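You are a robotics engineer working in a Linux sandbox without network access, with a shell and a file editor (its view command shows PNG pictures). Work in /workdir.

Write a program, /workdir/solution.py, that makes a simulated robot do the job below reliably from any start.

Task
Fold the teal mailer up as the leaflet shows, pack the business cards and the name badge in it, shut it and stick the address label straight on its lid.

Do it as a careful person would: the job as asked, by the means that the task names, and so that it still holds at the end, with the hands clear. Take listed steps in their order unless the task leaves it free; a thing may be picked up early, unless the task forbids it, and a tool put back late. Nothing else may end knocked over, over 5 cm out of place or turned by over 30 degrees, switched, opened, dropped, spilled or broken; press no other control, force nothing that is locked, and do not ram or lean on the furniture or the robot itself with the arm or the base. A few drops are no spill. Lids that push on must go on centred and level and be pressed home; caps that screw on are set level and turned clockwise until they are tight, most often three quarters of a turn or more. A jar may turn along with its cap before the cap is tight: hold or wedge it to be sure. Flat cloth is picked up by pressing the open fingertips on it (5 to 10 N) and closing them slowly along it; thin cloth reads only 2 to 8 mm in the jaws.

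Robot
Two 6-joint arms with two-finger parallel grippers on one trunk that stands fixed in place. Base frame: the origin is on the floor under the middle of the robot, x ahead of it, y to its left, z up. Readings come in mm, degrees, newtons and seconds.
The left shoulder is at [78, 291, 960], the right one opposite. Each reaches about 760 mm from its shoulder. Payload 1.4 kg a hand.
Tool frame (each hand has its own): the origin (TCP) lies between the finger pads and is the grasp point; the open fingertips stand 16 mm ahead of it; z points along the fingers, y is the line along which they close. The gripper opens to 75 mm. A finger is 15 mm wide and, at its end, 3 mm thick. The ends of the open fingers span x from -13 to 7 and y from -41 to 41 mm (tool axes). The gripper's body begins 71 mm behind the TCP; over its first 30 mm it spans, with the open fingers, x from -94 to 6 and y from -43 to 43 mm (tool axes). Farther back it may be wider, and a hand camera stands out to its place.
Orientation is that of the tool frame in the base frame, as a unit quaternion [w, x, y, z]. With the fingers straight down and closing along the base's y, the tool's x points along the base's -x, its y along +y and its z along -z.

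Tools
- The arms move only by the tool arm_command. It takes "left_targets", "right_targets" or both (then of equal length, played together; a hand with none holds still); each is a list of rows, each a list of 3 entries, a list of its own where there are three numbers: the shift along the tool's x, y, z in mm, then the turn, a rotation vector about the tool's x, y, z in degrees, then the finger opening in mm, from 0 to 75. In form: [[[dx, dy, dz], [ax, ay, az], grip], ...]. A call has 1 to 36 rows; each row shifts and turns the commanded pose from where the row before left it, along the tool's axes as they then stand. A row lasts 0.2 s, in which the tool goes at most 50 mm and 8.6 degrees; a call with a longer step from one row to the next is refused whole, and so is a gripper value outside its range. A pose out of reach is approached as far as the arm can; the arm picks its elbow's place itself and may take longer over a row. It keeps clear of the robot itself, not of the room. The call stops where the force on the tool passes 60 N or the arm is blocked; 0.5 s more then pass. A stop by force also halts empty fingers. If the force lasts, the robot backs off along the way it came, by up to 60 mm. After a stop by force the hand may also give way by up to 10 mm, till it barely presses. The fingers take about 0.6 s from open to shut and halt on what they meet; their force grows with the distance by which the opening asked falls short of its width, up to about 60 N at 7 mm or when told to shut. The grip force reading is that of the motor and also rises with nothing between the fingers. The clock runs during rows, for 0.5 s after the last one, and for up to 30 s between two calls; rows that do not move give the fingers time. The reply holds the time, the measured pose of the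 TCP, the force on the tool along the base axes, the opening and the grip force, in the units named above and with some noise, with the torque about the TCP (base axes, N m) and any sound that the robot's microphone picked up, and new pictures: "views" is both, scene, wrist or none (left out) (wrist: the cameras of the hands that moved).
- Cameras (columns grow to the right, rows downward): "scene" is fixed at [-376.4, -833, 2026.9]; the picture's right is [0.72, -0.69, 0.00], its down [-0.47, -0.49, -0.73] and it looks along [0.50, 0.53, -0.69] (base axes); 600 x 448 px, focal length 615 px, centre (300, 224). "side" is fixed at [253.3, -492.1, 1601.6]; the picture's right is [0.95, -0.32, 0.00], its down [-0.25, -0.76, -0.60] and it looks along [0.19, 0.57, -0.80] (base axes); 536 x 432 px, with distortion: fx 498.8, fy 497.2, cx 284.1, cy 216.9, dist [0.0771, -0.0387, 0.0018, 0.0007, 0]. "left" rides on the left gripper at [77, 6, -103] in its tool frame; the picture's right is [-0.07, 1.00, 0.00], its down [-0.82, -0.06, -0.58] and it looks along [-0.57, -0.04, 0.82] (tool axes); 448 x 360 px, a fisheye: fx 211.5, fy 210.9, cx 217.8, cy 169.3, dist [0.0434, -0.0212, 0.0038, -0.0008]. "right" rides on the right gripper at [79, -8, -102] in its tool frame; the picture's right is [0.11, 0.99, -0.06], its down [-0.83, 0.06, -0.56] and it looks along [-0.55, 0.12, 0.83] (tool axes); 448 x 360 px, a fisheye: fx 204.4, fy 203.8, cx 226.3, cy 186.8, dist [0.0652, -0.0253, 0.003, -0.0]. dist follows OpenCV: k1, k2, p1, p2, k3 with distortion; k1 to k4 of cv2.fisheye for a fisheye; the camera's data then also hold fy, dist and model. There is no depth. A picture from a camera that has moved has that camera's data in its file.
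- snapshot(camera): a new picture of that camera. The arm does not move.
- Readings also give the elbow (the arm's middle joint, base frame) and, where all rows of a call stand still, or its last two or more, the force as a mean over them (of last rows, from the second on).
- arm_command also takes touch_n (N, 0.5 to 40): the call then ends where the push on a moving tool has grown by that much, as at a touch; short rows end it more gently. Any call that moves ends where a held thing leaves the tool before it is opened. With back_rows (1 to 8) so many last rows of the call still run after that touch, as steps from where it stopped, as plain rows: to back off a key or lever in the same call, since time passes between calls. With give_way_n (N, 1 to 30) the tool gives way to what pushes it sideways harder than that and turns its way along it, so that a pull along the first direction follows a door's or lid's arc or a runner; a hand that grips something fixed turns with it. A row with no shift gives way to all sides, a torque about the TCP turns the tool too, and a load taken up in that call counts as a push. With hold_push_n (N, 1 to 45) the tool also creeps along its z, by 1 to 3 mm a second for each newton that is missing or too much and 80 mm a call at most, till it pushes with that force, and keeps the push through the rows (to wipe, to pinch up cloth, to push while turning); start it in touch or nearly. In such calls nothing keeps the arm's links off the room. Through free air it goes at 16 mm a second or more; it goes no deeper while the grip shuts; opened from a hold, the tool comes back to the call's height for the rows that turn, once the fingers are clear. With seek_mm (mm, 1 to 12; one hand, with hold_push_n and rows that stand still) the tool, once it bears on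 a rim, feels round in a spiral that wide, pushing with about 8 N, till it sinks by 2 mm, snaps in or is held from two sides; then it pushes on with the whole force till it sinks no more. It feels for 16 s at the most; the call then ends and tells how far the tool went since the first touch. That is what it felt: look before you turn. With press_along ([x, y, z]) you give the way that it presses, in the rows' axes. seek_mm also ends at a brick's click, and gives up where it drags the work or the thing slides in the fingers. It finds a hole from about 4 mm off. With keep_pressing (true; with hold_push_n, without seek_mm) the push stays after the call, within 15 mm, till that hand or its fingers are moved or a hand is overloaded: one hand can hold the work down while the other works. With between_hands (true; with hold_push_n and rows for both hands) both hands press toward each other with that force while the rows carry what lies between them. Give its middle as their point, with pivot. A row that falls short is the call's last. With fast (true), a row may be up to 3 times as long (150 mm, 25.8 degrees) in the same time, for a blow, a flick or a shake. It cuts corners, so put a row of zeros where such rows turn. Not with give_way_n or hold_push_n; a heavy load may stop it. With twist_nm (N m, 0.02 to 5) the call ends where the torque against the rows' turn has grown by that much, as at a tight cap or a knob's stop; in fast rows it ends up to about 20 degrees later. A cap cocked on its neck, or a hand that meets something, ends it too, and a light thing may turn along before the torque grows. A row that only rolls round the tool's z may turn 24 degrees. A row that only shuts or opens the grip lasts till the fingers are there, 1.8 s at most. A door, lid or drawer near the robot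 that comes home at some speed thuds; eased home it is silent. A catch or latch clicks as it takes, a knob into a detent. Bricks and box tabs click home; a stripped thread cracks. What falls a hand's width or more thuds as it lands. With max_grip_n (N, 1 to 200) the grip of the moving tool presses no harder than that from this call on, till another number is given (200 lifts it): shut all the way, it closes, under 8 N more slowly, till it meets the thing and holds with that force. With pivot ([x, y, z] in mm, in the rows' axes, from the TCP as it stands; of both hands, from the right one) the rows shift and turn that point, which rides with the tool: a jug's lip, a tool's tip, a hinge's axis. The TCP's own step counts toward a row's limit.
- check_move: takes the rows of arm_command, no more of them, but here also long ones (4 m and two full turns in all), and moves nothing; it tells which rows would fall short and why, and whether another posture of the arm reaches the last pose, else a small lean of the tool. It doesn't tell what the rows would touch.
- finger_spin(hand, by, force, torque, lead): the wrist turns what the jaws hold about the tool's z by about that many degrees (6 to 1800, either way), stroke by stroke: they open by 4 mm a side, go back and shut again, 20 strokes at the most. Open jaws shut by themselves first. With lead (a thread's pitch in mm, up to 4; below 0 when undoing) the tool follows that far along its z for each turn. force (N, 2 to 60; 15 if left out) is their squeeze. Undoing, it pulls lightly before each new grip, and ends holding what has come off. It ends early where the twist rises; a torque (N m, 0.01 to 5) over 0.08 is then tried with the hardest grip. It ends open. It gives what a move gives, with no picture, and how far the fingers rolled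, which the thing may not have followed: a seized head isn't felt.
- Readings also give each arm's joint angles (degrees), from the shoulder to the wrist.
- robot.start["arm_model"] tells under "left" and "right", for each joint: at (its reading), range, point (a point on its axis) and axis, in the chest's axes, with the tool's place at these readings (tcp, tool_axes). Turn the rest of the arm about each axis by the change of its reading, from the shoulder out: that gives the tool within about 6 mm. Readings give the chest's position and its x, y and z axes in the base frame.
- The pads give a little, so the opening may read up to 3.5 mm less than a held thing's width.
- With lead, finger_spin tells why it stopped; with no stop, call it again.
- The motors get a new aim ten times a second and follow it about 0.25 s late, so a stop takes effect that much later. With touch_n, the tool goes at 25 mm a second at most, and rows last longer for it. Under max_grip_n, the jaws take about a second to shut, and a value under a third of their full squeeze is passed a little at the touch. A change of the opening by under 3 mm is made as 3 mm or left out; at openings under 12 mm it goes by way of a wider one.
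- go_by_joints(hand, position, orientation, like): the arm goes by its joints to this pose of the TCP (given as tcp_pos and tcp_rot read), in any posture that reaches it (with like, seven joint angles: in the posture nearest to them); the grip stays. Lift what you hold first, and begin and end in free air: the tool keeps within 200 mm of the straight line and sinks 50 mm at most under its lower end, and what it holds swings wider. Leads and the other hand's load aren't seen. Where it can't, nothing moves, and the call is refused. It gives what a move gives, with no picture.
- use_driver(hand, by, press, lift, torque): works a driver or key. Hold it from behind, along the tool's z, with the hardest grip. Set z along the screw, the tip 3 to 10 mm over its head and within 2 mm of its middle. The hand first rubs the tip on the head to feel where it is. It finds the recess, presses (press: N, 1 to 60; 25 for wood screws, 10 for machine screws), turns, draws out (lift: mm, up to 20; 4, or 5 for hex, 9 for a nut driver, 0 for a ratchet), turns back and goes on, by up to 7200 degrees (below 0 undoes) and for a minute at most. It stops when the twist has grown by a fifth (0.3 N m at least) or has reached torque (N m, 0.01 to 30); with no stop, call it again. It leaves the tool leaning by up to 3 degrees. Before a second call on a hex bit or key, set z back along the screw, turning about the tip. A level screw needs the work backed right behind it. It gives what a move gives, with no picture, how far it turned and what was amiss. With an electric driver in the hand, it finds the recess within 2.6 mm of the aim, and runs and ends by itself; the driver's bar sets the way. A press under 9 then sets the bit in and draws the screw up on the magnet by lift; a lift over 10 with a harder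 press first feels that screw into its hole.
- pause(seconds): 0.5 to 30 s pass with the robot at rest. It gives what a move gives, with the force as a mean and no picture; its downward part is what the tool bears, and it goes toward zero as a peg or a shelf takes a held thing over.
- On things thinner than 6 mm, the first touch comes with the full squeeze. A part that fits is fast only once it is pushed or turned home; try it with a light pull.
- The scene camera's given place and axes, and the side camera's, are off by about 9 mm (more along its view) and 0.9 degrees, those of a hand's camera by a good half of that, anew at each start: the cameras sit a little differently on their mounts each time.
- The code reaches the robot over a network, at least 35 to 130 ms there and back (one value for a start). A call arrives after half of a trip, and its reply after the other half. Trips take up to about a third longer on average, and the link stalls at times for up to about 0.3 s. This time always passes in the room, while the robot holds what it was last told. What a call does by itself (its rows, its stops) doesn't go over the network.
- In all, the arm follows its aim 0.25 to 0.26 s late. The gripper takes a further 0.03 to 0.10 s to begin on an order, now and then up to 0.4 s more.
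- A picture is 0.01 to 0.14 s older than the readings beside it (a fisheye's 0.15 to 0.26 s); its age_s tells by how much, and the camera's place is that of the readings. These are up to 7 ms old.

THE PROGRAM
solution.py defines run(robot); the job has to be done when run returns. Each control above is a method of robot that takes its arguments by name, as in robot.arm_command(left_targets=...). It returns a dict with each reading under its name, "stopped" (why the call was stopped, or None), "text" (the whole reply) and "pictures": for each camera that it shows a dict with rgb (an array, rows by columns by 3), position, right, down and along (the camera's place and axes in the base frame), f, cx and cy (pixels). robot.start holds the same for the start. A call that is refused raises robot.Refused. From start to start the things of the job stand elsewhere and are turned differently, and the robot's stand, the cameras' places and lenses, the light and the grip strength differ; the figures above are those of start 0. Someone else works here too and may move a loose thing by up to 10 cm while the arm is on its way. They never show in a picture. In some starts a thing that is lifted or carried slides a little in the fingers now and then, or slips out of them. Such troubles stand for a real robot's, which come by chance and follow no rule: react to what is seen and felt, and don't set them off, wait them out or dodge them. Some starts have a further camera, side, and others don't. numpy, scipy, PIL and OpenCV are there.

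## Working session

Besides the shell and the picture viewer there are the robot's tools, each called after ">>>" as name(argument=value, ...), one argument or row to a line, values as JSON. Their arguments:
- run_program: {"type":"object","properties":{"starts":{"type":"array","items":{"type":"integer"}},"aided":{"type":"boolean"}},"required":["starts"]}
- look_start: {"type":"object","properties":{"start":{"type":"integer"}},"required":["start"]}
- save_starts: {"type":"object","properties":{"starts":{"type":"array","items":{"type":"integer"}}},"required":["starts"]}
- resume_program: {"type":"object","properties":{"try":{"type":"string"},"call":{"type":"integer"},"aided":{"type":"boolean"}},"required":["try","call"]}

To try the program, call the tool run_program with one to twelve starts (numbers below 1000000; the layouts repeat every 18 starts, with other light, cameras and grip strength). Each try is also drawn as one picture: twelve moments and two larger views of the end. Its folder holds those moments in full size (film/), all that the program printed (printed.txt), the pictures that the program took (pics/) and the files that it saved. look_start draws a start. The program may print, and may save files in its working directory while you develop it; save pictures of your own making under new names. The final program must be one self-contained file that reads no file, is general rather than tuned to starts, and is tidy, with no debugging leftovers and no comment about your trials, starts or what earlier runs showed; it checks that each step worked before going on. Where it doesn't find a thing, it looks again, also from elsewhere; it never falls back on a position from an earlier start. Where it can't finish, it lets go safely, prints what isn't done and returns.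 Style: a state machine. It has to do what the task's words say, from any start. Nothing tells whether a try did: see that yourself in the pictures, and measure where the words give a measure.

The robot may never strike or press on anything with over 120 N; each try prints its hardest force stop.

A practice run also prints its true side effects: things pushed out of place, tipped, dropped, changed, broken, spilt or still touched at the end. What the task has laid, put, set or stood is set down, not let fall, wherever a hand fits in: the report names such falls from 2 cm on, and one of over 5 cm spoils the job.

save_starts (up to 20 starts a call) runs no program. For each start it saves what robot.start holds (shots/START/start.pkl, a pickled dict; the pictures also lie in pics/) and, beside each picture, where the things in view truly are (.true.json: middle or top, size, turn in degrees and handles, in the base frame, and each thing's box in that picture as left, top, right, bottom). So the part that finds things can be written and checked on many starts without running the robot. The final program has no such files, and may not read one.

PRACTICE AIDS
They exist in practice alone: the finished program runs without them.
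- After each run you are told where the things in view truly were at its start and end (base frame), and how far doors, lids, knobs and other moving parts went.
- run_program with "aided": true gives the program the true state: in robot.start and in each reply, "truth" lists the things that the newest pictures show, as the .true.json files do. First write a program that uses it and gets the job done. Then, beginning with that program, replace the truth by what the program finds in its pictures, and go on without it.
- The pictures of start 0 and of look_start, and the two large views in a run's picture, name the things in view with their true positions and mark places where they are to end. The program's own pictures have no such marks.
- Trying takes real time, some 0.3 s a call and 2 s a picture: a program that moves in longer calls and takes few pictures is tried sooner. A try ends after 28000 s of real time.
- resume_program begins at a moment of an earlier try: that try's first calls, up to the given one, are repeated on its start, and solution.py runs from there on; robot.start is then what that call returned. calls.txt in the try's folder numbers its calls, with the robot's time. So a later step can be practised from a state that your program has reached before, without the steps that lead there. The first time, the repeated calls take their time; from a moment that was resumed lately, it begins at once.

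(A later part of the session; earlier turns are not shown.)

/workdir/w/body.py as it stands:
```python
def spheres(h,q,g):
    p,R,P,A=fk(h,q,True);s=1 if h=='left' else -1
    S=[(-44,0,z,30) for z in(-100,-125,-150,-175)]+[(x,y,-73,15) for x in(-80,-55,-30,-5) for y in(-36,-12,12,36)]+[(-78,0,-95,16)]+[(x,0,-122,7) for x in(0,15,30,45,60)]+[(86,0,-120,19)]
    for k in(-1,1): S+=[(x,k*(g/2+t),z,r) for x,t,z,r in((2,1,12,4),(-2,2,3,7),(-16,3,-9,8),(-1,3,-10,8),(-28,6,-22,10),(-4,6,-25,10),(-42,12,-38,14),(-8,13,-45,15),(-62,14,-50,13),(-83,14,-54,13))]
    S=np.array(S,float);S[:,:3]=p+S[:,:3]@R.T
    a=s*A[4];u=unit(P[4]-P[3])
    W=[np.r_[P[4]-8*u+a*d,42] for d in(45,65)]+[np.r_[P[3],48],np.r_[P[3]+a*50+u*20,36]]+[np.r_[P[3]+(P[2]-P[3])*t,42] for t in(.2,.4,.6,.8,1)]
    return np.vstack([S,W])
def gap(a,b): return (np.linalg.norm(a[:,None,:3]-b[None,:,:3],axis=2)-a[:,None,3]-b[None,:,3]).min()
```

```bash
cd /workdir; ls; ls w; wc -l w/*.py w/steps.txt; cat w/mk.sh; cat w/v.sh
```

```text
pics
runs
shots
solution.py
start0
w
a.png
b.png
body.py
c.png
cal0.py
dry.py
e.txt
fit0.pkl
fit0.py
geo.py
kin.py
lib0.py
lib1.py
ls.py
m.py
map.py
mk.sh
pre.txt
pre2.txt
steps.txt
t1.py
t10.py
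t2.py
t3.py
t4.py
t5.py
t6.py
t7.py
t8.py
t9.py
v.sh
    9 w/body.py
    1 w/cal0.py
   22 w/dry.py
   63 w/fit0.py
   25 w/geo.py
   24 w/kin.py
   41 w/lib0.py
   94 w/lib1.py
   10 w/ls.py
   16 w/m.py
   18 w/map.py
   15 w/t1.py
    3 w/t10.py
   19 w/t2.py
    8 w/t3.py
   19 w/t4.py
   40 w/t5.py
   16 w/t6.py
    8 w/t7.py
   13 w/t8.py
   11 w/t9.py
   82 w/steps.txt
  557 total
cd /workdir/w; (cat lib0.py kin.py body.py cal0.py lib1.py; if [ -n "$1" ]; then echo "CMD=$(grep "^$2 " ../runs/$1*/cmds.txt | cut -d' ' -f2-);N0=$2"; else echo "CMD=None;N0=0"; fi; cat -) > ../solution.py
python3 dry.py
# v.sh run cam scale cols crop [sed range]
cd /workdir; python3 w/m.py $3 $4 $(for f in $(ls runs/$1*/pics/*_$2.png | sed -n "${6:-p}"); do echo $f${5:+:$5}; done)
```

```bash
cd /workdir; cat w/lib1.py; cat w/steps.txt; cat /tmp/m.txt
```

```text
HANDS=('left','right')
def grav(h,p,R,P,A):
    ms=[(1.47,(P[1]+P[2])/2,1),(0.98,(P[2]+P[3])/2,2),(.47,P[4]*.8+P[3]*.2-A[4]*(1 if h=='left' else -1)*-50,3),(.4,P[4],4),(.75,p-44*R[:,0]-95*R[:,2],5)]
    return np.array([sum(-9.81e-3*m*(A[j][0]*(c[1]-P[j][1])-A[j][1]*(c[0]-P[j][0])) for m,c,k in ms if k>=j) for j in range(6)])
def err(h,q,x):
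    p,R,P,A=fk(h,q,True);tau=grav(h,p,R,P,A);x=np.array(x)
    d=x[:6].copy();d[1:5]+=x[9:13]*tau[1:5];d[3:5]+=x[19:21]*np.tanh(tau[3:5]/.1);d=np.radians(d)
    t=np.radians([x[13],x[14],0])
    return (np.cross(A,p-P)*d[:,None]).sum(0)+np.cross(t,p-P[0])+x[6:9]+sum(x[15+j]*unit(P[j+1]-P[j]) for j in range(4)),d@A+t
def ori(h,p,tilt,side=0,roll=0):
    s=1 if h=='left' else -1
    return rz(np.arctan2(p[1]-300*s,p[0]-60))@ry(np.radians(180-tilt))@rx(np.radians(side))@rz(np.radians(roll))
SHORT=lambda n:''.join(w[0] for w in n.split()[2:])
KP=np.array([80,80,80,10,10,10.])
def push(h,p,R,F):
    if not np.any(F): return p,R
    q=ik(h,p,R)[0];_,_,P,A=fk(h,q,True);d=np.cross(A,p+16*R[:,2]-P)@F/1000/KP
    return fk(h,q+np.degrees(d))
class X:
    def __init__(s,robot,st):
        cmd=CMD
        s.r=robot;s.last=robot.start;s.st=st;s.log=LOG;s.T={}
        s.c={h:(np.array(s.last[h+'_tcp_pos'],float),q2R(s.last[h+'_tcp_rot'])) for h in HANDS}
        s.g={h:75. for h in HANDS}
        if isinstance(cmd,dict): s.c={h:(np.array(cmd[h][:3]),Rot.from_rotvec(cmd[h][3:6]).as_matrix()) for h in HANDS};s.g={h:cmd[h][6] for h in HANDS}
        s.t={h:s.true(h,*s.c[h]) for h in HANDS};s.take(s.last);s.n=N0;s.F={h:np.zeros(3) for h in HANDS}
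        if isinstance(cmd,bytes): s.c,s.t,s.F,s.g,s.T=pickle.loads(cmd)
    def take(s,r):
        s.seen=[t['name'] for t in r.get('truth',[])]
        for t in r.get('truth',[]): s.T[t['name']]=t
    def true(s,h,p,R):
        d,w=err(h,ik(h,p,R)[0],CAL[s.st,h]);return p+d,Rot.from_rotvec(w).as_matrix()@R
    def read(s,h,p,R):
        a,b=p,R
        for i in range(3):
            d,w=err(h,ik(h,a,b)[0],CAL[s.st,h]);a,b=p-d,Rot.from_rotvec(-w).as_matrix()@R
        return a,b
    def tip(s,h):
        p,R=s.true(h,np.array(s.last[h+'_tcp_pos']),q2R(s.last[h+'_tcp_rot']));return p+16*R[:,2]
    def go(s,v=30,w=8,views='none',tag='',**k):
        # waypoints: (tip position, R, grip)
        W={h:k.pop(h) for h in HANDS if h in k};W={h:(x if isinstance(x,list) else [x]) for h,x in W.items()}
        rows={h:[] for h in W};mg={h:99 for h in W}
        for i in range(max(map(len,W.values()))):
            T={};n=1
            for h in W:
                p,R,g,F=(tuple(W[h][min(i,len(W[h])-1)])+((0,0,0),))[:4];F0=s.F[h];s.F[h]=np.array(F,float);p0,R0=s.t[h];p0=p0+16*R0[:,2]
                R=R0 if R is None else R;p=p0 if p is None else np.array(p,float);rv=Rot.from_matrix(R0.T@R).as_rotvec()
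                if g is not None:s.g[h]=g
                T[h]=(p0,R0,p,rv,F0);n=max(n,int(np.ceil(np.linalg.norm(F-F0)/3)));s.t[h]=(p-16*R[:,2],R);n=max(n,int(np.ceil(np.linalg.norm(p-p0)/v)),int(np.ceil(np.degrees(np.linalg.norm(rv))/w)))
            for h,(p0,R0,p,rv,F0) in T.items():
                for j in range(1,n+1):
                    R=R0@Rot.from_rotvec(rv*j/n).as_matrix();a,b=s.read(h,p0+(p-p0)*j/n-16*R[:,2],R);a,b=push(h,a,b,F0+(s.F[h]-F0)*j/n);a0,b0=s.c[h];mg[h]=min(mg[h],ik(h,a,b)[1])
                    rows[h].append([(b0.T@(a-a0)).tolist(),np.degrees(Rot.from_matrix(b0.T@b).as_rotvec()).tolist(),float(s.g[h])]);s.c[h]=(a,b)
        N=len(rows[h])
        for i in range(0,N,36):
            s.last=r=s.r.arm_command(views=views if i+36>=N else 'none',**{h+'_targets':rows[h][i:i+36] for h in W},**k);s.n+=1
            if r['stopped']: break
        s.take(r);s.log.append((r,dict(s.c),dict(s.F)))
        gp=gap(*[spheres(h,qof(r,h),r[h+'_gripper_width']) for h in HANDS])
        print('#%d'%s.n,tag+('gap%.0f'%gp if gp<15 else ''),*['%s e%s F%s w%.1f%s'%(h[0],I(s.tip(h)-s.t[h][0]-16*s.t[h][1][:,2]),I(r[h+'_force']),r[h+'_gripper_width'],' MARGIN %.0f'%mg[h] if mg[h]<1 else '') for h in W],r['stopped'] or '',*[f'{k}: {r[k]}' for k in r if k not in s.r.start and 'allow' not in k and 'mean' not in k],end='' if views!='none' else '\n')
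        if views!='none': s.show()
        open('cmds.txt','a').write('%d %r\n'%(s.n,pickle.dumps((s.c,s.t,s.F,s.g,s.T))))
        if r['stopped'] or any('reach' in k for k in r): raise SystemExit
        return r
    def show(s):
        m=s.T['teal mailer'];print(' M',*map(int,m['centre']),int(m['yaw']),int(m['tilt']),' '.join('%s=%.0f'%(SHORT(n),s.T[n]['now']) for n in sorted(s.seen) if abs(s.T[n].get('now',0))>1.5))
    def snap(s,c):
        r=s.r.snapshot(camera=c);s.n+=1;s.take(r);s.show();return r
    def box(s):
        m=s.T['teal mailer'];c=np.array(m['centre']);R=rz(np.radians(m['yaw']));return (lambda x,y,z:c+R@[x,y,z]),R
def print(*a,end='\n'): open('out.txt','a').write(' '.join(map(str,a))+end)
LOG=[];I=lambda v:','.join('%d'%round(x) for x in v)
def which(robot):
    m=[t for t in robot.start['truth'] if t['name']=='teal mailer'][0]
    return {758:12,743:9,754:5}[round(m['centre'][2])]
def run(robot):
    try: main(robot)
    except SystemExit: print('ABORT')
    pickle.dump([({k:v for k,v in r.items() if k!='pictures'},c,F) for r,c,F in LOG],open('log.pkl','wb'))
sind=lambda a:np.sin(np.radians(a));cosd=lambda a:np.cos(np.radians(a));tand=lambda a:np.tan(np.radians(a))
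class Y(X):
    def __init__(s,*a): X.__init__(s,*a);s.upd()
    def upd(s): s.P,s.MR=s.box()
    def O(s,z,x=None,y=None): return s.MR@frame(z,x=x,y=y)
    def W(s,p,R=None,g=None,F=(0,0,0)): return (None if p is None else s.P(*p),R,g,s.MR@F)
    def mv(s,h,*w,**k): return s.go(**{h:[s.W(*x) for x in w]},**k)
    def loc(s,h): return s.MR.T@((s.t[h][0]+16*s.t[h][1][:,2] if type(s.r).__name__=="F" else s.tip(h))-s.P(0,0,0))
    def wait(s,t): s.r.pause(seconds=t);s.n+=1
    def ang(s,n): return s.T['teal mailer '+n]['now']
    def hold(s,h,p,R,g=50,f=14,z=80):
        s.mv(h,((p[0],p[1],z),R,g));s.mv(h,((p[0],p[1],6),R,g),((p[0],p[1],1),R,g),(None,None,g,(0,0,-f)),v=15)
    def up(s,h,z=80,g=None,d=(0,0),**k):
        p=s.loc(h);s.mv(h,(p,None,g),((p[0]+d[0],p[1]+d[1],z),None,g),v=15,**k)
L,R='left','right'
def ears(b,h):
    s=-1 if h==L else 1
    Q=lambda a,c:b.O([-s*a,c,-1],[0,-1,0])
    z=12
    b.mv(h,((s*165,-90,80),Q(.8,.75),0),((s*138,-78,z),Q(.8,.75),0))
    b.mv(h,*[((s*x,y,z),Q(.8,c),0) for x,y,c in((137,-50,.75),(130,-32,.75),(115,-22,.7),(92,-18,.5),(70,-24,.35))],v=10,views='both')
    b.wait(8)
    b.mv(h,((s*92,-5,z),Q(.9,.35),0),((s*175,-5,z),Q(.9,.2),0),((s*185,20,z),Q(.9,.1),0),((s*175,85,z),None,0),((s*138,80,z),None,0),views='wrist')
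    b.mv(h,*[((s*x,y,z),Q(.9,c),0) for x,y,c in((137,55,.1),(130,36,.1),(115,24,.6),(92,18,.8),(70,24,.9))],v=10,views='both')
    b.wait(8)
    b.mv(h,((s*92,0,z),Q(.9,.6),0),((s*175,0,z),Q(.9,.35),0),views='both')
def pinch(b,h):
    s=-1 if h==L else 1
    Q=b.O([-s*.75,0,-1],[s,0,0])
    b.mv(h,((s*100,-66,100),Q,36),((s*55,-64,34),Q,36),((s*55,-57,32),Q,0),(None,None,0),(None,None,0),(None,None,0,(0,0,-5)),views='both')
def fork(b,s,phi,f=22):
    z=np.array([-s*sind(phi)*cosd(f),sind(f),-cosd(phi)*cosd(f)]);return b.O(z,[0,-1,0])
def side(b,h):
    s=-1 if h==L else 1
    b.mv(h,*[((s*(103+95*cosd(a)),0,95*sind(a)),fork(b,s,50),0) for a in(15,30,45,60,75,90)],v=12,views='both')
    for phi,g,z in((50,50,45),(25,50,45),(5,48,42),(0,38,28),(0,25,18),(0,0,18)):
        b.mv(h,((s*(104-g/2*cosd(phi)-(g==0)*6),0,z+g/2*sind(phi)),fork(b,s,phi),g),(None,None,g),(None,None,g),v=8,w=5,views='both')
def wallpose(b,s,a,roll=0,lift=0):
    A=rx(np.radians(90-a));Bq=ry(np.radians(roll))
    return Bq@(A@[s*55,0,32]+[0,-55,0])+[0,0,lift],b.MR@Bq@A@frame([-s*.75,0,-1],x=[s,0,0]),0
def raise_side(b,h):
    s=-1 if h==L else 1;o=R if h==L else L
    Q=b.O([-s*.3,1,-.8],[s,0,0])
    b.mv(h,((s*170,-90,60),Q,0),((s*150,-80,6),Q,0))
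    b.mv(o,wallpose(b,-s,72),wallpose(b,-s,72,-s*7,32),v=10,views='both')
    b.mv(h,((s*150,-35,6),Q,0),v=15,views='both')
    b.mv(o,wallpose(b,-s,72),(None,None,0,(0,0,-5)),v=10,views='both');b.upd()
    for A in((20,35),(50,),(65,),(78,)): b.mv(h,*[((s*(103+48*cosd(a)),-35,48*sind(a)-8),Q,0) for a in A],v=8,views='both')
    b.mv(o,wallpose(b,-s,90)+((0,0,-5),),v=10,views='both');b.upd()
    b.mv(h,((s*150,-50,20),Q,0),((s*190,-80,30),Q,0),((s*210,-60,40),fork(b,s,50),0),((s*200,0,45),fork(b,s,50),0),views='both')
def side(b,h):
    s=-1 if h==L else 1
    b.mv(h,*[((s*(103+95*cosd(a)),0,95*sind(a)),fork(b,s,50),0) for a in(45,60,75,90)],v=12,views='both')
    for phi,g,z in((50,50,45),(25,50,45),(5,48,42),(0,38,28),(0,25,18),(0,0,18)):
        b.mv(h,((s*(104-g/2*cosd(phi)-(g==0)*6),0,z+g/2*sind(phi)),fork(b,s,phi),g),(None,None,g),(None,None,g),v=8,w=5,views='both')
def sidepose(b,s,roll=0):
    Bq=ry(np.radians(s*roll));return Bq@[-s*2.5,-5,28]+[s*100.6,0,0],b.MR@Bq@b.MR.T@fork(b,s,0,25),0
def side(b,h):
    s=-1 if h==L else 1
    b.mv(h,*[((s*(103+95*cosd(a)),0,95*sind(a)),fork(b,s,p),0) for a,p in((45,60),(60,55),(75,50),(90,50))],v=12,views='both')
    for phi,g,z,f in((50,50,45,0),(25,50,45,0),(5,48,40,0),(0,38,26,0),(-5,25,22,0),(-8,0,22,5),(-8,0,22,5),(-14,0,22,10),(-20,0,22,15),(-4,0,22,3),(-2,7,24,0)):
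        r=b.mv(h,((s*(102-g/2*cosd(phi)-(g==0)*4),0,z+g/2*sind(phi)),fork(b,s,phi),g,(0,0,-f)),*[(None,None,g,(0,0,-f))]*2,v=8,w=5,views='both')
        if (phi,g)==(-5,25): o=R if h==L else L;b.mv(o,(None,None,30),(None,None,30),(None,None,30),((-s*100,-30,90),None,30),((-s*170,-30,110),None,30))
def lidpose(b,s,lam,t,r,x=55,lean=1.2):
    A=rx(np.radians(lam));T=rx(np.radians(lam+t))
    return np.array([s*x,58,57.7])+A@[0,0,108]+T@[0,0,r],b.MR@T@frame([-s*lean,0,-1],x=[s,0,0])
def wing(b,h):
    s=-1 if h==L else 1;o=R if h==L else L
    b.mv(o,lidpose(b,-s,-3,5,36,120)+(45,),lidpose(b,-s,-3,0,-14)+(45,),*[(None,None,0)]*3,(None,None,0,(0,0,-3)),views='both');b.upd()
    Q=lambda a:b.O([-s*cosd(a),sind(a),-.4],[0,-1,0]);P=lambda w,r=36:(s*(92.6+r*cosd(w)),61-r*sind(w),120)
    b.mv(h,((s*190,0,130),Q(17),0),((s*185,90,120),None,0),((s*125,90,120),None,0))
    for W in((0,25,50),(75,100),(125,148,165,182)): b.mv(h,*[(P(w),Q(17+max(0,w-40)*.4),0) for w in W],v=10,views='both')
    b.wait(15)
    b.mv(h,(P(120,45),None,0),(P(90,65),Q(40),0),((s*190,-20,150),Q(30),0),v=15,views='both')
    b.mv(o,*[(None,None,45)]*3,lidpose(b,-s,-3,5,36,120)+(45,),lidpose(b,-s,30,-30,70,190)+(45,))
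def pack(b,n,x):
    t=b.T[n];c=np.array(t['centre']);sz=t['size'];u=rz(np.radians(t['yaw']+(90 if sz[1]>sz[0] else 0)))[:,0];u*=np.sign(u@[-1,-.5,0]);w=min(sz[:2])
    Q=frame(-u*tand(20)-[0,0,1],x=u);p=np.r_[c[:2],761]+u*4;g=min(75,w+20)
    b.go(right=[(p+[0,0,90]+u*30,Q,g),(p+[0,0,30],Q,g)]);b.go(right=[(p,Q,g),(p,Q,g)]+[(p,Q,w-5)]*3,v=10,views='wrist')
    Q2=b.MR@rx(np.radians(8))@frame([-tand(20),0,-1],x=[1,0,0])
    b.go(right=[(p+[0,0,100]+u*30,Q,w-5),(b.P(200,-20,100),Q2,w-5),(b.P(x+4,-20,95),Q2,w-5)],views='both');b.upd()
    b.mv(R,((x+4,-8,60),Q2),((x+4,2,9),Q2),v=12,views='both')
    b.mv(R,*[(None,None,w+7)]*3,((x+14,-8,60),Q2),((x+30,-20,100),Q2),v=15,views='both');print(b.T[n]['centre'])
def fingers(b,lam,r,t,tilt,g):
    A=rx(np.radians(lam));T=rx(np.radians(lam+t));Q=rx(np.radians(tilt))
    return np.array([0,55,57.7])+A@[0,0,108]+T@[0,2,r]+Q@[0,g/2,0],b.MR@Q@frame([-.3,0,-1],x=[1,0,0]),g
def rear(b,lam,d,tilt,g):
    Q=rx(np.radians(tilt))
    return np.array([0,55,57.7])+rx(np.radians(lam))@[0,2,108-d]-Q@[0,g/2,0],b.MR@Q@frame([-.3,0,-1],x=[1,0,0]),g
def shut(b):
    p,Q,g=fingers(b,0,38,61,8,46)
    b.mv(R,(p+[130,-20,28],Q,g),(p+[0,0,22],Q,g),views='both');b.upd()
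    for a in((0,38,61,5,46),(2,38,112,5,42),(20,38,115,15,38),(45,38,115,25,39),(58,38,115,30,41),(70,38,115,32,44)): b.mv(R,fingers(b,*a),v=8,w=4,views="wrist");b.snap(L)
    for a in((75,37,0,56),(92,37,0,56)): b.mv(R,rear(b,*a),v=8,w=4,views='both')
    b.mv(R,(None,None,None,(0,0,-6)),views='both')
    b.up(R,100,views="both");b.snap(L)
def main(robot):
    b=Y(robot,12);s=-1
    wing(b,L);wing(b,R)
    lp=lambda lam,t,r,x:lidpose(b,s,lam,t,r,x,1.)
    b.mv(L,lp(-3,0,70,80)+(45,),lp(-3,0,16,15)+(45,),*[(None,None,0)]*3,(None,None,0,(0,0,-3)),views='both');b.upd()
    for lam,t in((-6,30),(-12,60),(-20,90),(-24,110)): b.mv(L,lp(lam,t,16,15)+(0,(0,0,-3)),w=5,views='both')
    b.wait(15)
    b.mv(L,lp(-3,62,16,15)+(0,),*[(None,None,20)]*3,lp(-3,62,80,30)+(20,),views='both')
    b.mv(L,((-170,-60,220),None,75),((-170,-30,130),b.O([1.2,.2,-1],[-1,0,0]),75))
    shut(b)
```

>>> resume_program(
  try="038_start12",
  call=198,
  aided=true,
)

```text
start 12: the program ran to its end; ended at 932 s after 42 calls; force stops 0; side effects: none; picture: runs/040_start12/film.png
truly, at the start (base frame, mm): teal mailer middle [423.0, -19.0, 758.0], turned -85.0 degrees; business cards middle [555.0, -256.0, 767.0], turned -146.0 degrees; teal mailer inside top [427.0, -19.0, 759.0], turned -85.0 degrees; name badge middle [410.0, -282.0, 765.0], turned 55.0 degrees; address label middle [616.0, 239.0, 833.0], turned -124.0 degrees; name slat middle [331.0, -508.0, 774.0], turned -96.0 degrees; name slat middle [369.0, -512.0, 774.0], turned -96.0 degrees; teal mailer left front ear middle [331.0, 96.0, 758.0], turned to -0.0 degrees (shut 90.0, open 0.0); name slat middle [407.0, -516.0, 774.0], turned -96.0 degrees; teal mailer front wall middle [340.0,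 -26.0, 758.0], turned to 0.0 degrees (shut 90.0, open 0.0); slat holder middle [426.0, -518.0, 764.0], turned -96.0 degrees; name slat middle [445.0, -520.0, 774.0], turned -96.0 degrees; teal mailer left outer wall middle [412.0, 111.0, 758.0], turned to 0.0 degrees (shut 90.0, open 0.0); teal mailer left wall top middle [409.0, 142.0, 758.0], turned to 0.0 degrees (shut 90.0, open 0.0); teal mailer left inner wall middle [407.0, 172.0, 758.0], turned to 0.0 degrees (shut 90.0, open 0.0); name slat middle [483.0, -525.0, 774.0], turned -96.0 degrees
truly, at the end (base frame, mm): teal mailer middle [399.0, -2.0, 758.0], turned -91.0 degrees; business cards middle [401.0, -40.0, 769.0], turned -90.0 degrees; teal mailer inside top [403.0, -2.0, 759.0], turned -91.0 degrees; name badge middle [400.0, 49.0, 767.0], turned 90.0 degrees; address label middle [616.0, 238.0, 832.0], turned -123.0 degrees; teal mailer tuck flap middle [346.0, -1.0, 811.0], turned to 98.9 degrees (shut 90.0, open 0.0); teal mailer lid middle [400.0, -2.0, 827.0], turned to 78.2 degrees (shut 90.0, open 0.0); teal mailer front wall middle [343.0, -1.0, 787.0], turned to 89.2 degrees (shut 90.0, open 0.0); teal mailer right lid wing middle [392.0, -89.0, 806.0], turned to 104.5 degrees (shut 90.0, open 0.0); teal mailer right wall top middle [396.0, -101.0, 816.0], turned to 86.4 degrees (shut 90.0, open 0.0); teal mailer left lid wing middle [397.0, 86.0, 806.0], turned to 103.1 degrees (shut 90.0, open 0.0); teal mailer left wall top middle [401.0, 97.0, 817.0], turned to 83.9 degrees (shut 90.0, open 0.0); teal mailer right inner wall middle [396.0, -98.0, 788.0], turned to 93.6 degrees (shut 90.0, open 0.0); teal mailer back wall middle [453.0, -3.0, 787.0], turned to 90.9 degrees (shut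 90.0, open 0.0); teal mailer right outer wall middle [396.0, -103.0, 787.0], turned to 89.6 degrees (shut 90.0, open 0.0); teal mailer left outer wall middle [401.0, 99.0, 787.0], turned to 89.6 degrees (shut 90.0, open 0.0)
truly, parts that move: teal mailer left front ear turns from 90 (shut) to 0 (open) degrees: -0 at the start, -0 to 89.5 on the way, 89.5 at the end; teal mailer front wall turns from 90 (shut) to 0 (open) degrees: 0 at the start, 0 to 89.5 on the way, 89.2 at the end; teal mailer left outer wall turns from 90 (shut) to 0 (open) degrees: 0 at the start, 0 to 89.6 on the way, 89.6 at the end; teal mailer left wall top turns from 90 (shut) to 0 (open) degrees: 0 at the start, 0 to 84.1 on the way, 83.9 at the end; teal mailer left inner wall turns from 90 (shut) to 0 (open) degrees: 0 at the start, 0 to 96.3 on the way, 96.2 at the end; teal mailer lid turns from 90 (shut) to 0 (open) degrees: -0.9 at the start, -2.7 to 78.4 on the way, 78.2 at the end; teal mailer back wall turns from 90 (shut) to 0 (open) degrees: 88.7 at the start, 88.7 to 91.1 on the way, 90.9 at the end; teal mailer tuck flap turns from 90 (shut) to 0 (open) degrees: 1 at the start, -0.3 to 113.9 on the way, 98.9 at the end
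```

```bash
cd /workdir; cat w/lib0.py w/kin.py w/body.py w/cal0.py w/geo.py w/dry.py w/m.py
```

```text
import numpy as np, cv2, pickle, time
from scipy.spatial.transform import Rotation as Rot
np.set_printoptions(precision=1,suppress=True,linewidth=200)
def q2R(q): return Rot.from_quat([q[1],q[2],q[3],q[0]]).as_matrix()
def unit(v): v=np.array(v,float); return v/np.linalg.norm(v)
def frame(z,x=None,y=None):
    z=unit(z)
    if x is not None:
        y=unit(np.cross(z,x)); x=np.cross(y,z)
    else:
        x=unit(np.cross(y,z)); y=np.cross(z,x)
    return np.stack([x,y,z],1)
class B:
    def __init__(s,robot):
        s.r=robot; s.last=robot.start; s.log=[]
        s.p={h:np.array(s.last[h+'_tcp_pos'],float) for h in('left','right')}
        s.R={h:q2R(s.last[h+'_tcp_rot']) for h in('left','right')}
        s.g={h:75. for h in('left','right')}
    def rows(s,h,p,R,g,n):
        out=[];p0=s.p[h];R0=s.R[h];rv=Rot.from_matrix(R0.T@R).as_rotvec()
        for i in range(n):
            Ri=R0@Rot.from_rotvec(rv*i/n).as_matrix()
            out.append([list(map(float,Ri.T@(p-p0)/n)),list(map(float,np.degrees(rv)/n)),float(g)])
        s.p[h]=p;s.R[h]=R;s.g[h]=g
        return out
    def go(s,v=30,views='none',**k):
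        T={}
        for h in('left','right'):
            if h in k:
                t=k.pop(h); T[h]=(s.p[h] if t[0] is None else np.array(t[0],float), s.R[h] if t[1] is None else t[1], s.g[h] if t[2] is None else t[2])
        n=1
        for h,t in T.items():
            n=max(n,int(np.ceil(np.linalg.norm(t[0]-s.p[h])/v)),int(np.ceil(np.degrees(Rot.from_matrix(s.R[h].T@t[1]).magnitude())/8)))
        a={h+'_targets':s.rows(h,*t,n) for h,t in T.items()}
        s.last=r=s.r.arm_command(views=views,**a,**k)
        s.log.append(r)
        for h in T:
            print(h,'cmd',s.p[h],'err',np.array(r[h+'_tcp_pos'])-s.p[h],'rot',np.degrees(Rot.from_matrix(q2R(r[h+'_tcp_rot'])@s.R[h].T).as_rotvec()),'F',r[h+'_force'],'w',r[h+'_gripper_width'],r[h+'_joint angles'],r['stopped'])
        return r
    def snap(s,c):
        r=s.r.snapshot(camera=c); s.log.append(r); return r
import numpy as np
from scipy.spatial.transform import Rotation as Rot
L1,L2,A2,L3,L4,OX=264.,252.24,np.radians(13.76),74.0,166.3,44.0
LO=np.array([-148,-88,2,-88,2,-118.]);HI=np.array([173,118,175,88,178,118.])
def rz(a): c,s=np.cos(a),np.sin(a); return np.array([[c,-s,0],[s,c,0],[0,0,1]])
def ry(a): c,s=np.cos(a),np.sin(a); return np.array([[c,0,s],[0,1,0],[-s,0,c]])
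def rx(a): c,s=np.cos(a),np.sin(a); return np.array([[1,0,0],[0,c,-s],[0,s,c]])
def fk(h,q,full=False):
    s=1 if h=='left' else -1; q=np.radians(q)
    p0=np.array([60,300*s,959.9]);R=rz(-s*q[0]);ax=[np.array([0,0,-s*1.]),R[:,1],R[:,1],R[:,1]]
    p1=p0+20*R[:,0];p2=p1+L1*(R@ry(q[1]))[:,2];p3=p2+L2*(R@ry(q[1]+q[2]-A2))[:,2]
    R=R@ry(q[1]+q[2]+q[3]);p4=p3+L3*R[:,2];ax.append(-s*R[:,0])
    R=R@rx(-s*(q[4]-np.pi/2));ax.append(-s*R[:,2]);R=R@rz(-s*q[5])
    p=p4+L4*R[:,2]+OX*R[:,0]
    return (p,R,np.array([p0,p1,p2,p3,p4,p4]),np.array(ax)) if full else (p,R)
def ik(h,p,R):
    s=1 if h=='left' else -1
    w=p-L4*R[:,2]-OX*R[:,0]-[60,300*s,959.9];a=np.arctan2(w[1],w[0]);M=rz(a).T@R;z=M[:,2]
    phi=np.arctan2(z[0],z[2])%(2*np.pi);b=-np.arcsin(z[1]);c=np.arctan2(M[1,0],M[1,1])
    u=np.hypot(w[0],w[1])-20-L3*np.sin(phi);v=w[2]-L3*np.cos(phi);d=np.hypot(u,v)
    e=np.arccos(np.clip((d*d-L1*L1-L2*L2)/(2*L1*L2),-1,1));q1=np.arctan2(u,v)-np.arctan2(L2*np.sin(e),L1+L2*np.cos(e))
    q=np.degrees([-s*a,q1,e+A2,phi-q1-e-A2,np.pi/2-s*b,-s*c])
    return q,min((q-LO).min(),(HI-q).min(),(L1+L2-d))
def qof(r,h): return np.delete(r[h+'_joint angles'],2)
def spheres(h,q,g):
    p,R,P,A=fk(h,q,True);s=1 if h=='left' else -1
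    S=[(-44,0,z,30) for z in(-100,-125,-150,-175)]+[(x,y,-73,15) for x in(-80,-55,-30,-5) for y in(-36,-12,12,36)]+[(-78,0,-95,16)]+[(x,0,-122,7) for x in(0,15,30,45,60)]+[(86,0,-120,19)]
    for k in(-1,1): S+=[(x,k*(g/2+t),z,r) for x,t,z,r in((2,1,12,4),(-2,2,3,7),(-16,3,-9,8),(-1,3,-10,8),(-28,6,-22,10),(-4,6,-25,10),(-42,12,-38,14),(-8,13,-45,15),(-62,14,-50,13),(-83,14,-54,13))]
    S=np.array(S,float);S[:,:3]=p+S[:,:3]@R.T
    a=s*A[4];u=unit(P[4]-P[3])
    W=[np.r_[P[4]-8*u+a*d,42] for d in(45,65)]+[np.r_[P[3],48],np.r_[P[3]+a*50+u*20,36]]+[np.r_[P[3]+(P[2]-P[3])*t,42] for t in(.2,.4,.6,.8,1)]
    return np.vstack([S,W])
def gap(a,b): return (np.linalg.norm(a[:,None,:3]-b[None,:,:3],axis=2)-a[:,None,3]-b[None,:,3]).min()
CAL={(9, 'left'): [-1.199, -0.905, 0.224, 0.737, -3.962, -2.008, 10.506, -2.453, -3.359, 0.059, 0.022, 0.329, -0.031, 0.445, -0.155, -5.818, -0.633, -0.032, 1.197, 0.112, 0.134], (9, 'right'): [-0.183, 0.306, 0.315, -0.137, -0.654, -2.796, 6.66, 3.094, -1.296, 0.017, 0.061, 0.279, -0.183, -0.431, -0.868, -0.19, -1.844, -1.723, -1.599, 0.07, 0.145], (12, 'left'): [0.39, 1.609, -0.539, -0.238, 0.42, -2.885, 5.946, -5.451, -3.75, -0.012, 0.055, 0.122, -0.043, 0.413, -1.419, -6.145, -0.996, -2.27, -1.702, 0.052, 0.156], (12, 'right'): [0.198, 1.294, -0.919, -0.035, 0.883, 1.022, 2.835, 4.449, -3.018, 0.005, 0.08, 0.275, 0.267, -0.325, -1.338, -3.818, -1.597, -1.265, -2.664, 0.122, 0.087], (5, 'left'): [0.467, -0.11, 0.34, -0.119, 0.852, 1.878, 11.669, -3.88, -1.337, 0.043, 0.046, 0.294, -0.209, 0.444, -0.915, -7.588, -2.545, -0.341, 1.274, 0.28, 0.151], (5, 'right'): [-0.472, 1.753, -1.657, 2.938, -1.353, -1.336, 10.609, 1.97, -3.61, -0.016, 0.085, 0.21, -0.401, -0.791, -0.943, -0.253, -1.339, -1.999, -3.862, 0.107, 0.14]}
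import numpy as np, cv2, pickle, json, glob
def project(cam,P):
    P=np.asarray(P,float); sh=P.shape[:-1]; P=P.reshape(-1,3)
    d=P-np.array(cam['position']); x=d@np.array(cam['right']); y=d@np.array(cam['down']); z=d@np.array(cam['along'])
    fx=cam['f']; fy=cam.get('fy',fx); m=cam.get('model')
    if m=='fisheye':
        r=np.hypot(x,y)+1e-9; th=np.arctan2(r,z); k=cam['dist']; t2=th*th
        td=th*(1+t2*(k[0]+t2*(k[1]+t2*(k[2]+t2*k[3])))); u=x/r*td; v=y/r*td
    else:
        z=np.maximum(z,1e-3); u=x/z; v=y/z
        if m:
            k1,k2,p1,p2,k3=cam['dist']; r2=np.minimum(u*u+v*v,1.5); s=1+r2*(k1+r2*(k2+r2*k3))
            u,v=u*s+2*p1*u*v+p2*(r2+2*u*u), v*s+p1*(r2+2*v*v)+2*p2*u*v
    return np.stack([fx*u+cam['cx'],fy*v+cam['cy']],-1).reshape(sh+(2,))
def ortho(cam,O,ex,ey,w,h,interp=cv2.INTER_CUBIC):
    j,i=np.meshgrid(np.arange(w),np.arange(h))
    P=np.array(O,float)+j[...,None]*np.array(ex,float)+i[...,None]*np.array(ey,float)
    uv=project(cam,P).astype(np.float32)
    return cv2.remap(cam['rgb'],uv[...,0],uv[...,1],interp)
def load(s):
    T={}
    for f in glob.glob(f'/workdir/shots/{s}/pics/*.true.json'):
        for t in json.load(open(f))['things']: T[t['name']]=t
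    return pickle.load(open(f'/workdir/shots/{s}/start.pkl','rb')),T
def save(n,im): cv2.imwrite(n,im[...,::-1] if im.ndim==3 else im)
import sys,glob,os,json;sys.path.insert(0,'/workdir');sys.dont_write_bytecode=True
import solution as S,numpy as np,pickle
from geo import load
from scipy.spatial.transform import Rotation as Rot
os.makedirs('/tmp/dry',exist_ok=True);os.chdir('/tmp/dry');os.system('rm -f *')
st,T=load(int(os.environ.get('ST',12)))
if isinstance(S.CMD,bytes): T=pickle.loads(S.CMD)[4]
if os.environ.get('M'): m=eval(os.environ['M']);T['teal mailer'].update(centre=m[:3],yaw=m[3])
class F:
    start=dict(st,truth=list(T.values()))
    def __init__(s): s.b=None
    def arm_command(s,**k):
        b=sys._getframe(1).f_locals['s'];r=dict(s.start,stopped=None)
        for h in S.HANDS:
            p,R=b.c[h];q=Rot.from_matrix(R).as_quat();r[h+'_tcp_pos']=p;r[h+'_tcp_rot']=np.r_[q[3],q[:3]];r[h+'_joint angles']=np.insert(S.ik(h,*b.t[h])[0],2,0);r[h+'_gripper_width']=b.g[h]
            for w in k.get(h+'_targets',[]): assert np.linalg.norm(w[1])<8.6 and np.linalg.norm(w[0])<50,w
        return r
    def snapshot(s,**k): return s.start
    def pause(s,**k): return s.start
S.run(F())
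for l in open('out.txt'):
    if 'MARGIN' in l or 'gap' in l: print(l[:90].strip())
#!/usr/bin/env python3
import glob,sys,cv2,numpy as np,os
# m.py scale cols files...
sc=float(sys.argv[1]);cols=int(sys.argv[2]);ims=[]
for f in sys.argv[3:]:
    crop=None
    if ':' in f: f,c=f.split(':');crop=list(map(int,c.split(',')))
    f=sorted(glob.glob(f))[0];im=cv2.imread(f)
    if crop: im=im[crop[1]:crop[3],crop[0]:crop[2]]
    im=(255*(im/max(1,np.percentile(im,99.5))).clip(0,1)**0.7).astype(np.uint8)
    im=cv2.resize(im,None,fx=sc,fy=sc,interpolation=cv2.INTER_CUBIC if sc>1 else cv2.INTER_AREA)
    cv2.putText(im,os.path.basename(f)[:-4],(3,14),0,.5,(0,255,255),1);ims.append(im)
h=max(i.shape[0] for i in ims);w=max(i.shape[1] for i in ims)
W=np.zeros((h*((len(ims)+cols-1)//cols),w*cols,3),np.uint8)
for k,i in enumerate(ims): W[k//cols*h:k//cols*h+i.shape[0],k%cols*w:k%cols*w+i.shape[1]]=i
cv2.imwrite(os.environ.get('O','/workdir/w/a.png'),W)
```

```bash
cd /workdir; sed -E 's/ [lr](be|fe|ow|iw|wt)=[0-9]+//g' runs/040*/out.txt; sh w/v.sh 040 left .6 5
```

```text
#199  r e-1,-2,1 F0,-1,4 w1.3  M 385 -3 758 -91 0 bw=89 fw=89 l=-3
#200  l e-2,1,-3 F2,1,-1 w0.0 
#201  l e5,2,-3 F2,1,-1 w0.0  M 384 -3 758 -90 0 llw=43 l=-3
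#202  l e0,4,-5 F-1,1,1 w0.0  M 384 -3 758 -90 0 bw=89 llw=94 l=-3
#203  l e-6,1,-7 F-2,1,-2 w0.0  M 387 -3 758 -91 0 bw=89 llw=172 l=-2
#205  l e-3,0,-4 F0,-2,0 w0.0  M 387 -3 758 -91 0 bw=89 llw=103 l=-2
#206  r e0,-1,-1 F0,1,-1 w45.0 
#207  l e0,-3,-2 F-1,0,3 w1.4  M 387 -3 758 -91 0 bw=89 fw=89 llw=103 l=-2
#208  r e1,2,0 F2,0,-1 w0.0 
#209  r e6,-4,1 F2,-2,-1 w0.0  M 387 -2 758 -91 0 llw=103 l=-2 rlw=39
#210  r e1,-4,-2 F0,0,-2 w0.0  M 387 -2 758 -91 0 bw=89 llw=103 l=-2 rlw=94
#211  r e-9,1,-8 F-3,-1,-1 w0.0  M 389 -3 759 -91 1 bw=89 llw=103 rlw=172
#213  r e-1,1,0 F-1,0,0 w0.0  M 389 -3 758 -91 0 bw=89 llw=103 l=-2 rlw=103
#214  l e0,-1,-5 F-1,-1,0 w44.7 
#215  l e-3,0,-1 F3,0,4 w1.1  M 389 -3 758 -91 0 bw=89 llw=103 rlw=103
#216  l e-1,0,-1 F0,-1,4 w1.1  M 389 -3 761 -91 3 bw=89 llw=103 l=-2 rlw=103 tf=29
#217  l e1,0,-2 F0,1,4 w1.1  M 389 -3 766 -90 8 bw=89 llw=103 l=-2 rlw=103 tf=58
#218  l e0,0,-3 F0,-1,4 w1.1  M 390 -3 770 -90 13 bw=89 llw=103 l=-2 rlw=103 tf=86
#219  l e0,1,-3 F0,1,5 w1.1  M 390 -3 773 -90 15 bw=89 llw=103 l=-2 rlw=103 tf=104
#221  l e0,-3,-4 F2,-1,-1 w20.1  M 388 -4 758 -90 0 llw=103 rlw=103 tf=62
#222  l e-3,-2,-3 F-2,0,-1 w74.9 
#223  r e-1,-1,-1 F-4,-3,-2 w46.2  M 388 -4 758 -90 0 bw=89 fw=89 llw=103 rlw=103 tf=62
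#224  r e-2,1,3 F0,0,1 w46.2  M 388 -4 758 -90 0 bw=89 fw=89 llw=103 rlw=103 tf=64
 M 388 -4 758 -90 0 bw=89 fw=89 llw=103 rlw=103 tf=64
#226  r e0,0,3 F3,2,2 w42.4  M 388 -4 758 -90 0 bw=89 fw=89 llw=103 l=2 rlw=103 tf=107
 M 388 -4 758 -90 0 bw=89 fw=89 llw=103 l=2 rlw=103 tf=107
#228  r e7,2,11 F0,0,4 w38.5  M 388 -4 758 -90 0 bw=90 fw=89 llw=103 l=12 rlw=103 tf=109
 M 388 -4 758 -90 0 bw=90 fw=89 llw=103 l=12 rlw=103 tf=109
#230  r e2,1,3 F-2,0,2 w38.4  M 388 -4 758 -90 0 bw=91 fw=90 llw=103 l=42 rlw=103 tf=114
 M 388 -4 758 -90 0 bw=91 fw=90 llw=103 l=42 rlw=103 tf=114
#232  r e1,1,5 F-1,0,2 w41.2  M 391 -3 758 -90 0 bw=91 fw=90 llw=103 l=54 rlw=103 tf=110
 M 391 -3 758 -90 0 bw=91 fw=90 llw=103 l=54 rlw=103 tf=110
#234  r e3,3,8 F-2,0,3 w44.3  M 399 -2 758 -91 0 bw=91 fw=89 llw=103 l=66 rlw=103 tf=104
 M 399 -2 758 -91 0 bw=91 fw=89 llw=103 l=66 rlw=103 tf=104
#236  r e11,2,7 F-1,-1,2 w56.4  M 399 -2 758 -91 0 bw=91 fw=89 llw=103 l=67 rlw=103 tf=104
#237  r e8,4,14 F-2,-2,7 w56.2  M 399 -2 758 -91 0 bw=91 fw=89 llw=103 l=78 rlw=104 tf=99
#238  r e8,4,13 F-1,-1,11 w56.2  M 399 -2 758 -91 0 bw=91 fw=89 llw=103 l=78 rlw=104 tf=99
#239  r e-2,-2,-4 F0,0,0 w56.3  M 399 -2 758 -91 0 bw=91 fw=89 llw=103 l=78 rlw=104 tf=99
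 M 399 -2 758 -91 0 bw=91 fw=89 llw=103 l=78 rlw=104 tf=99
```

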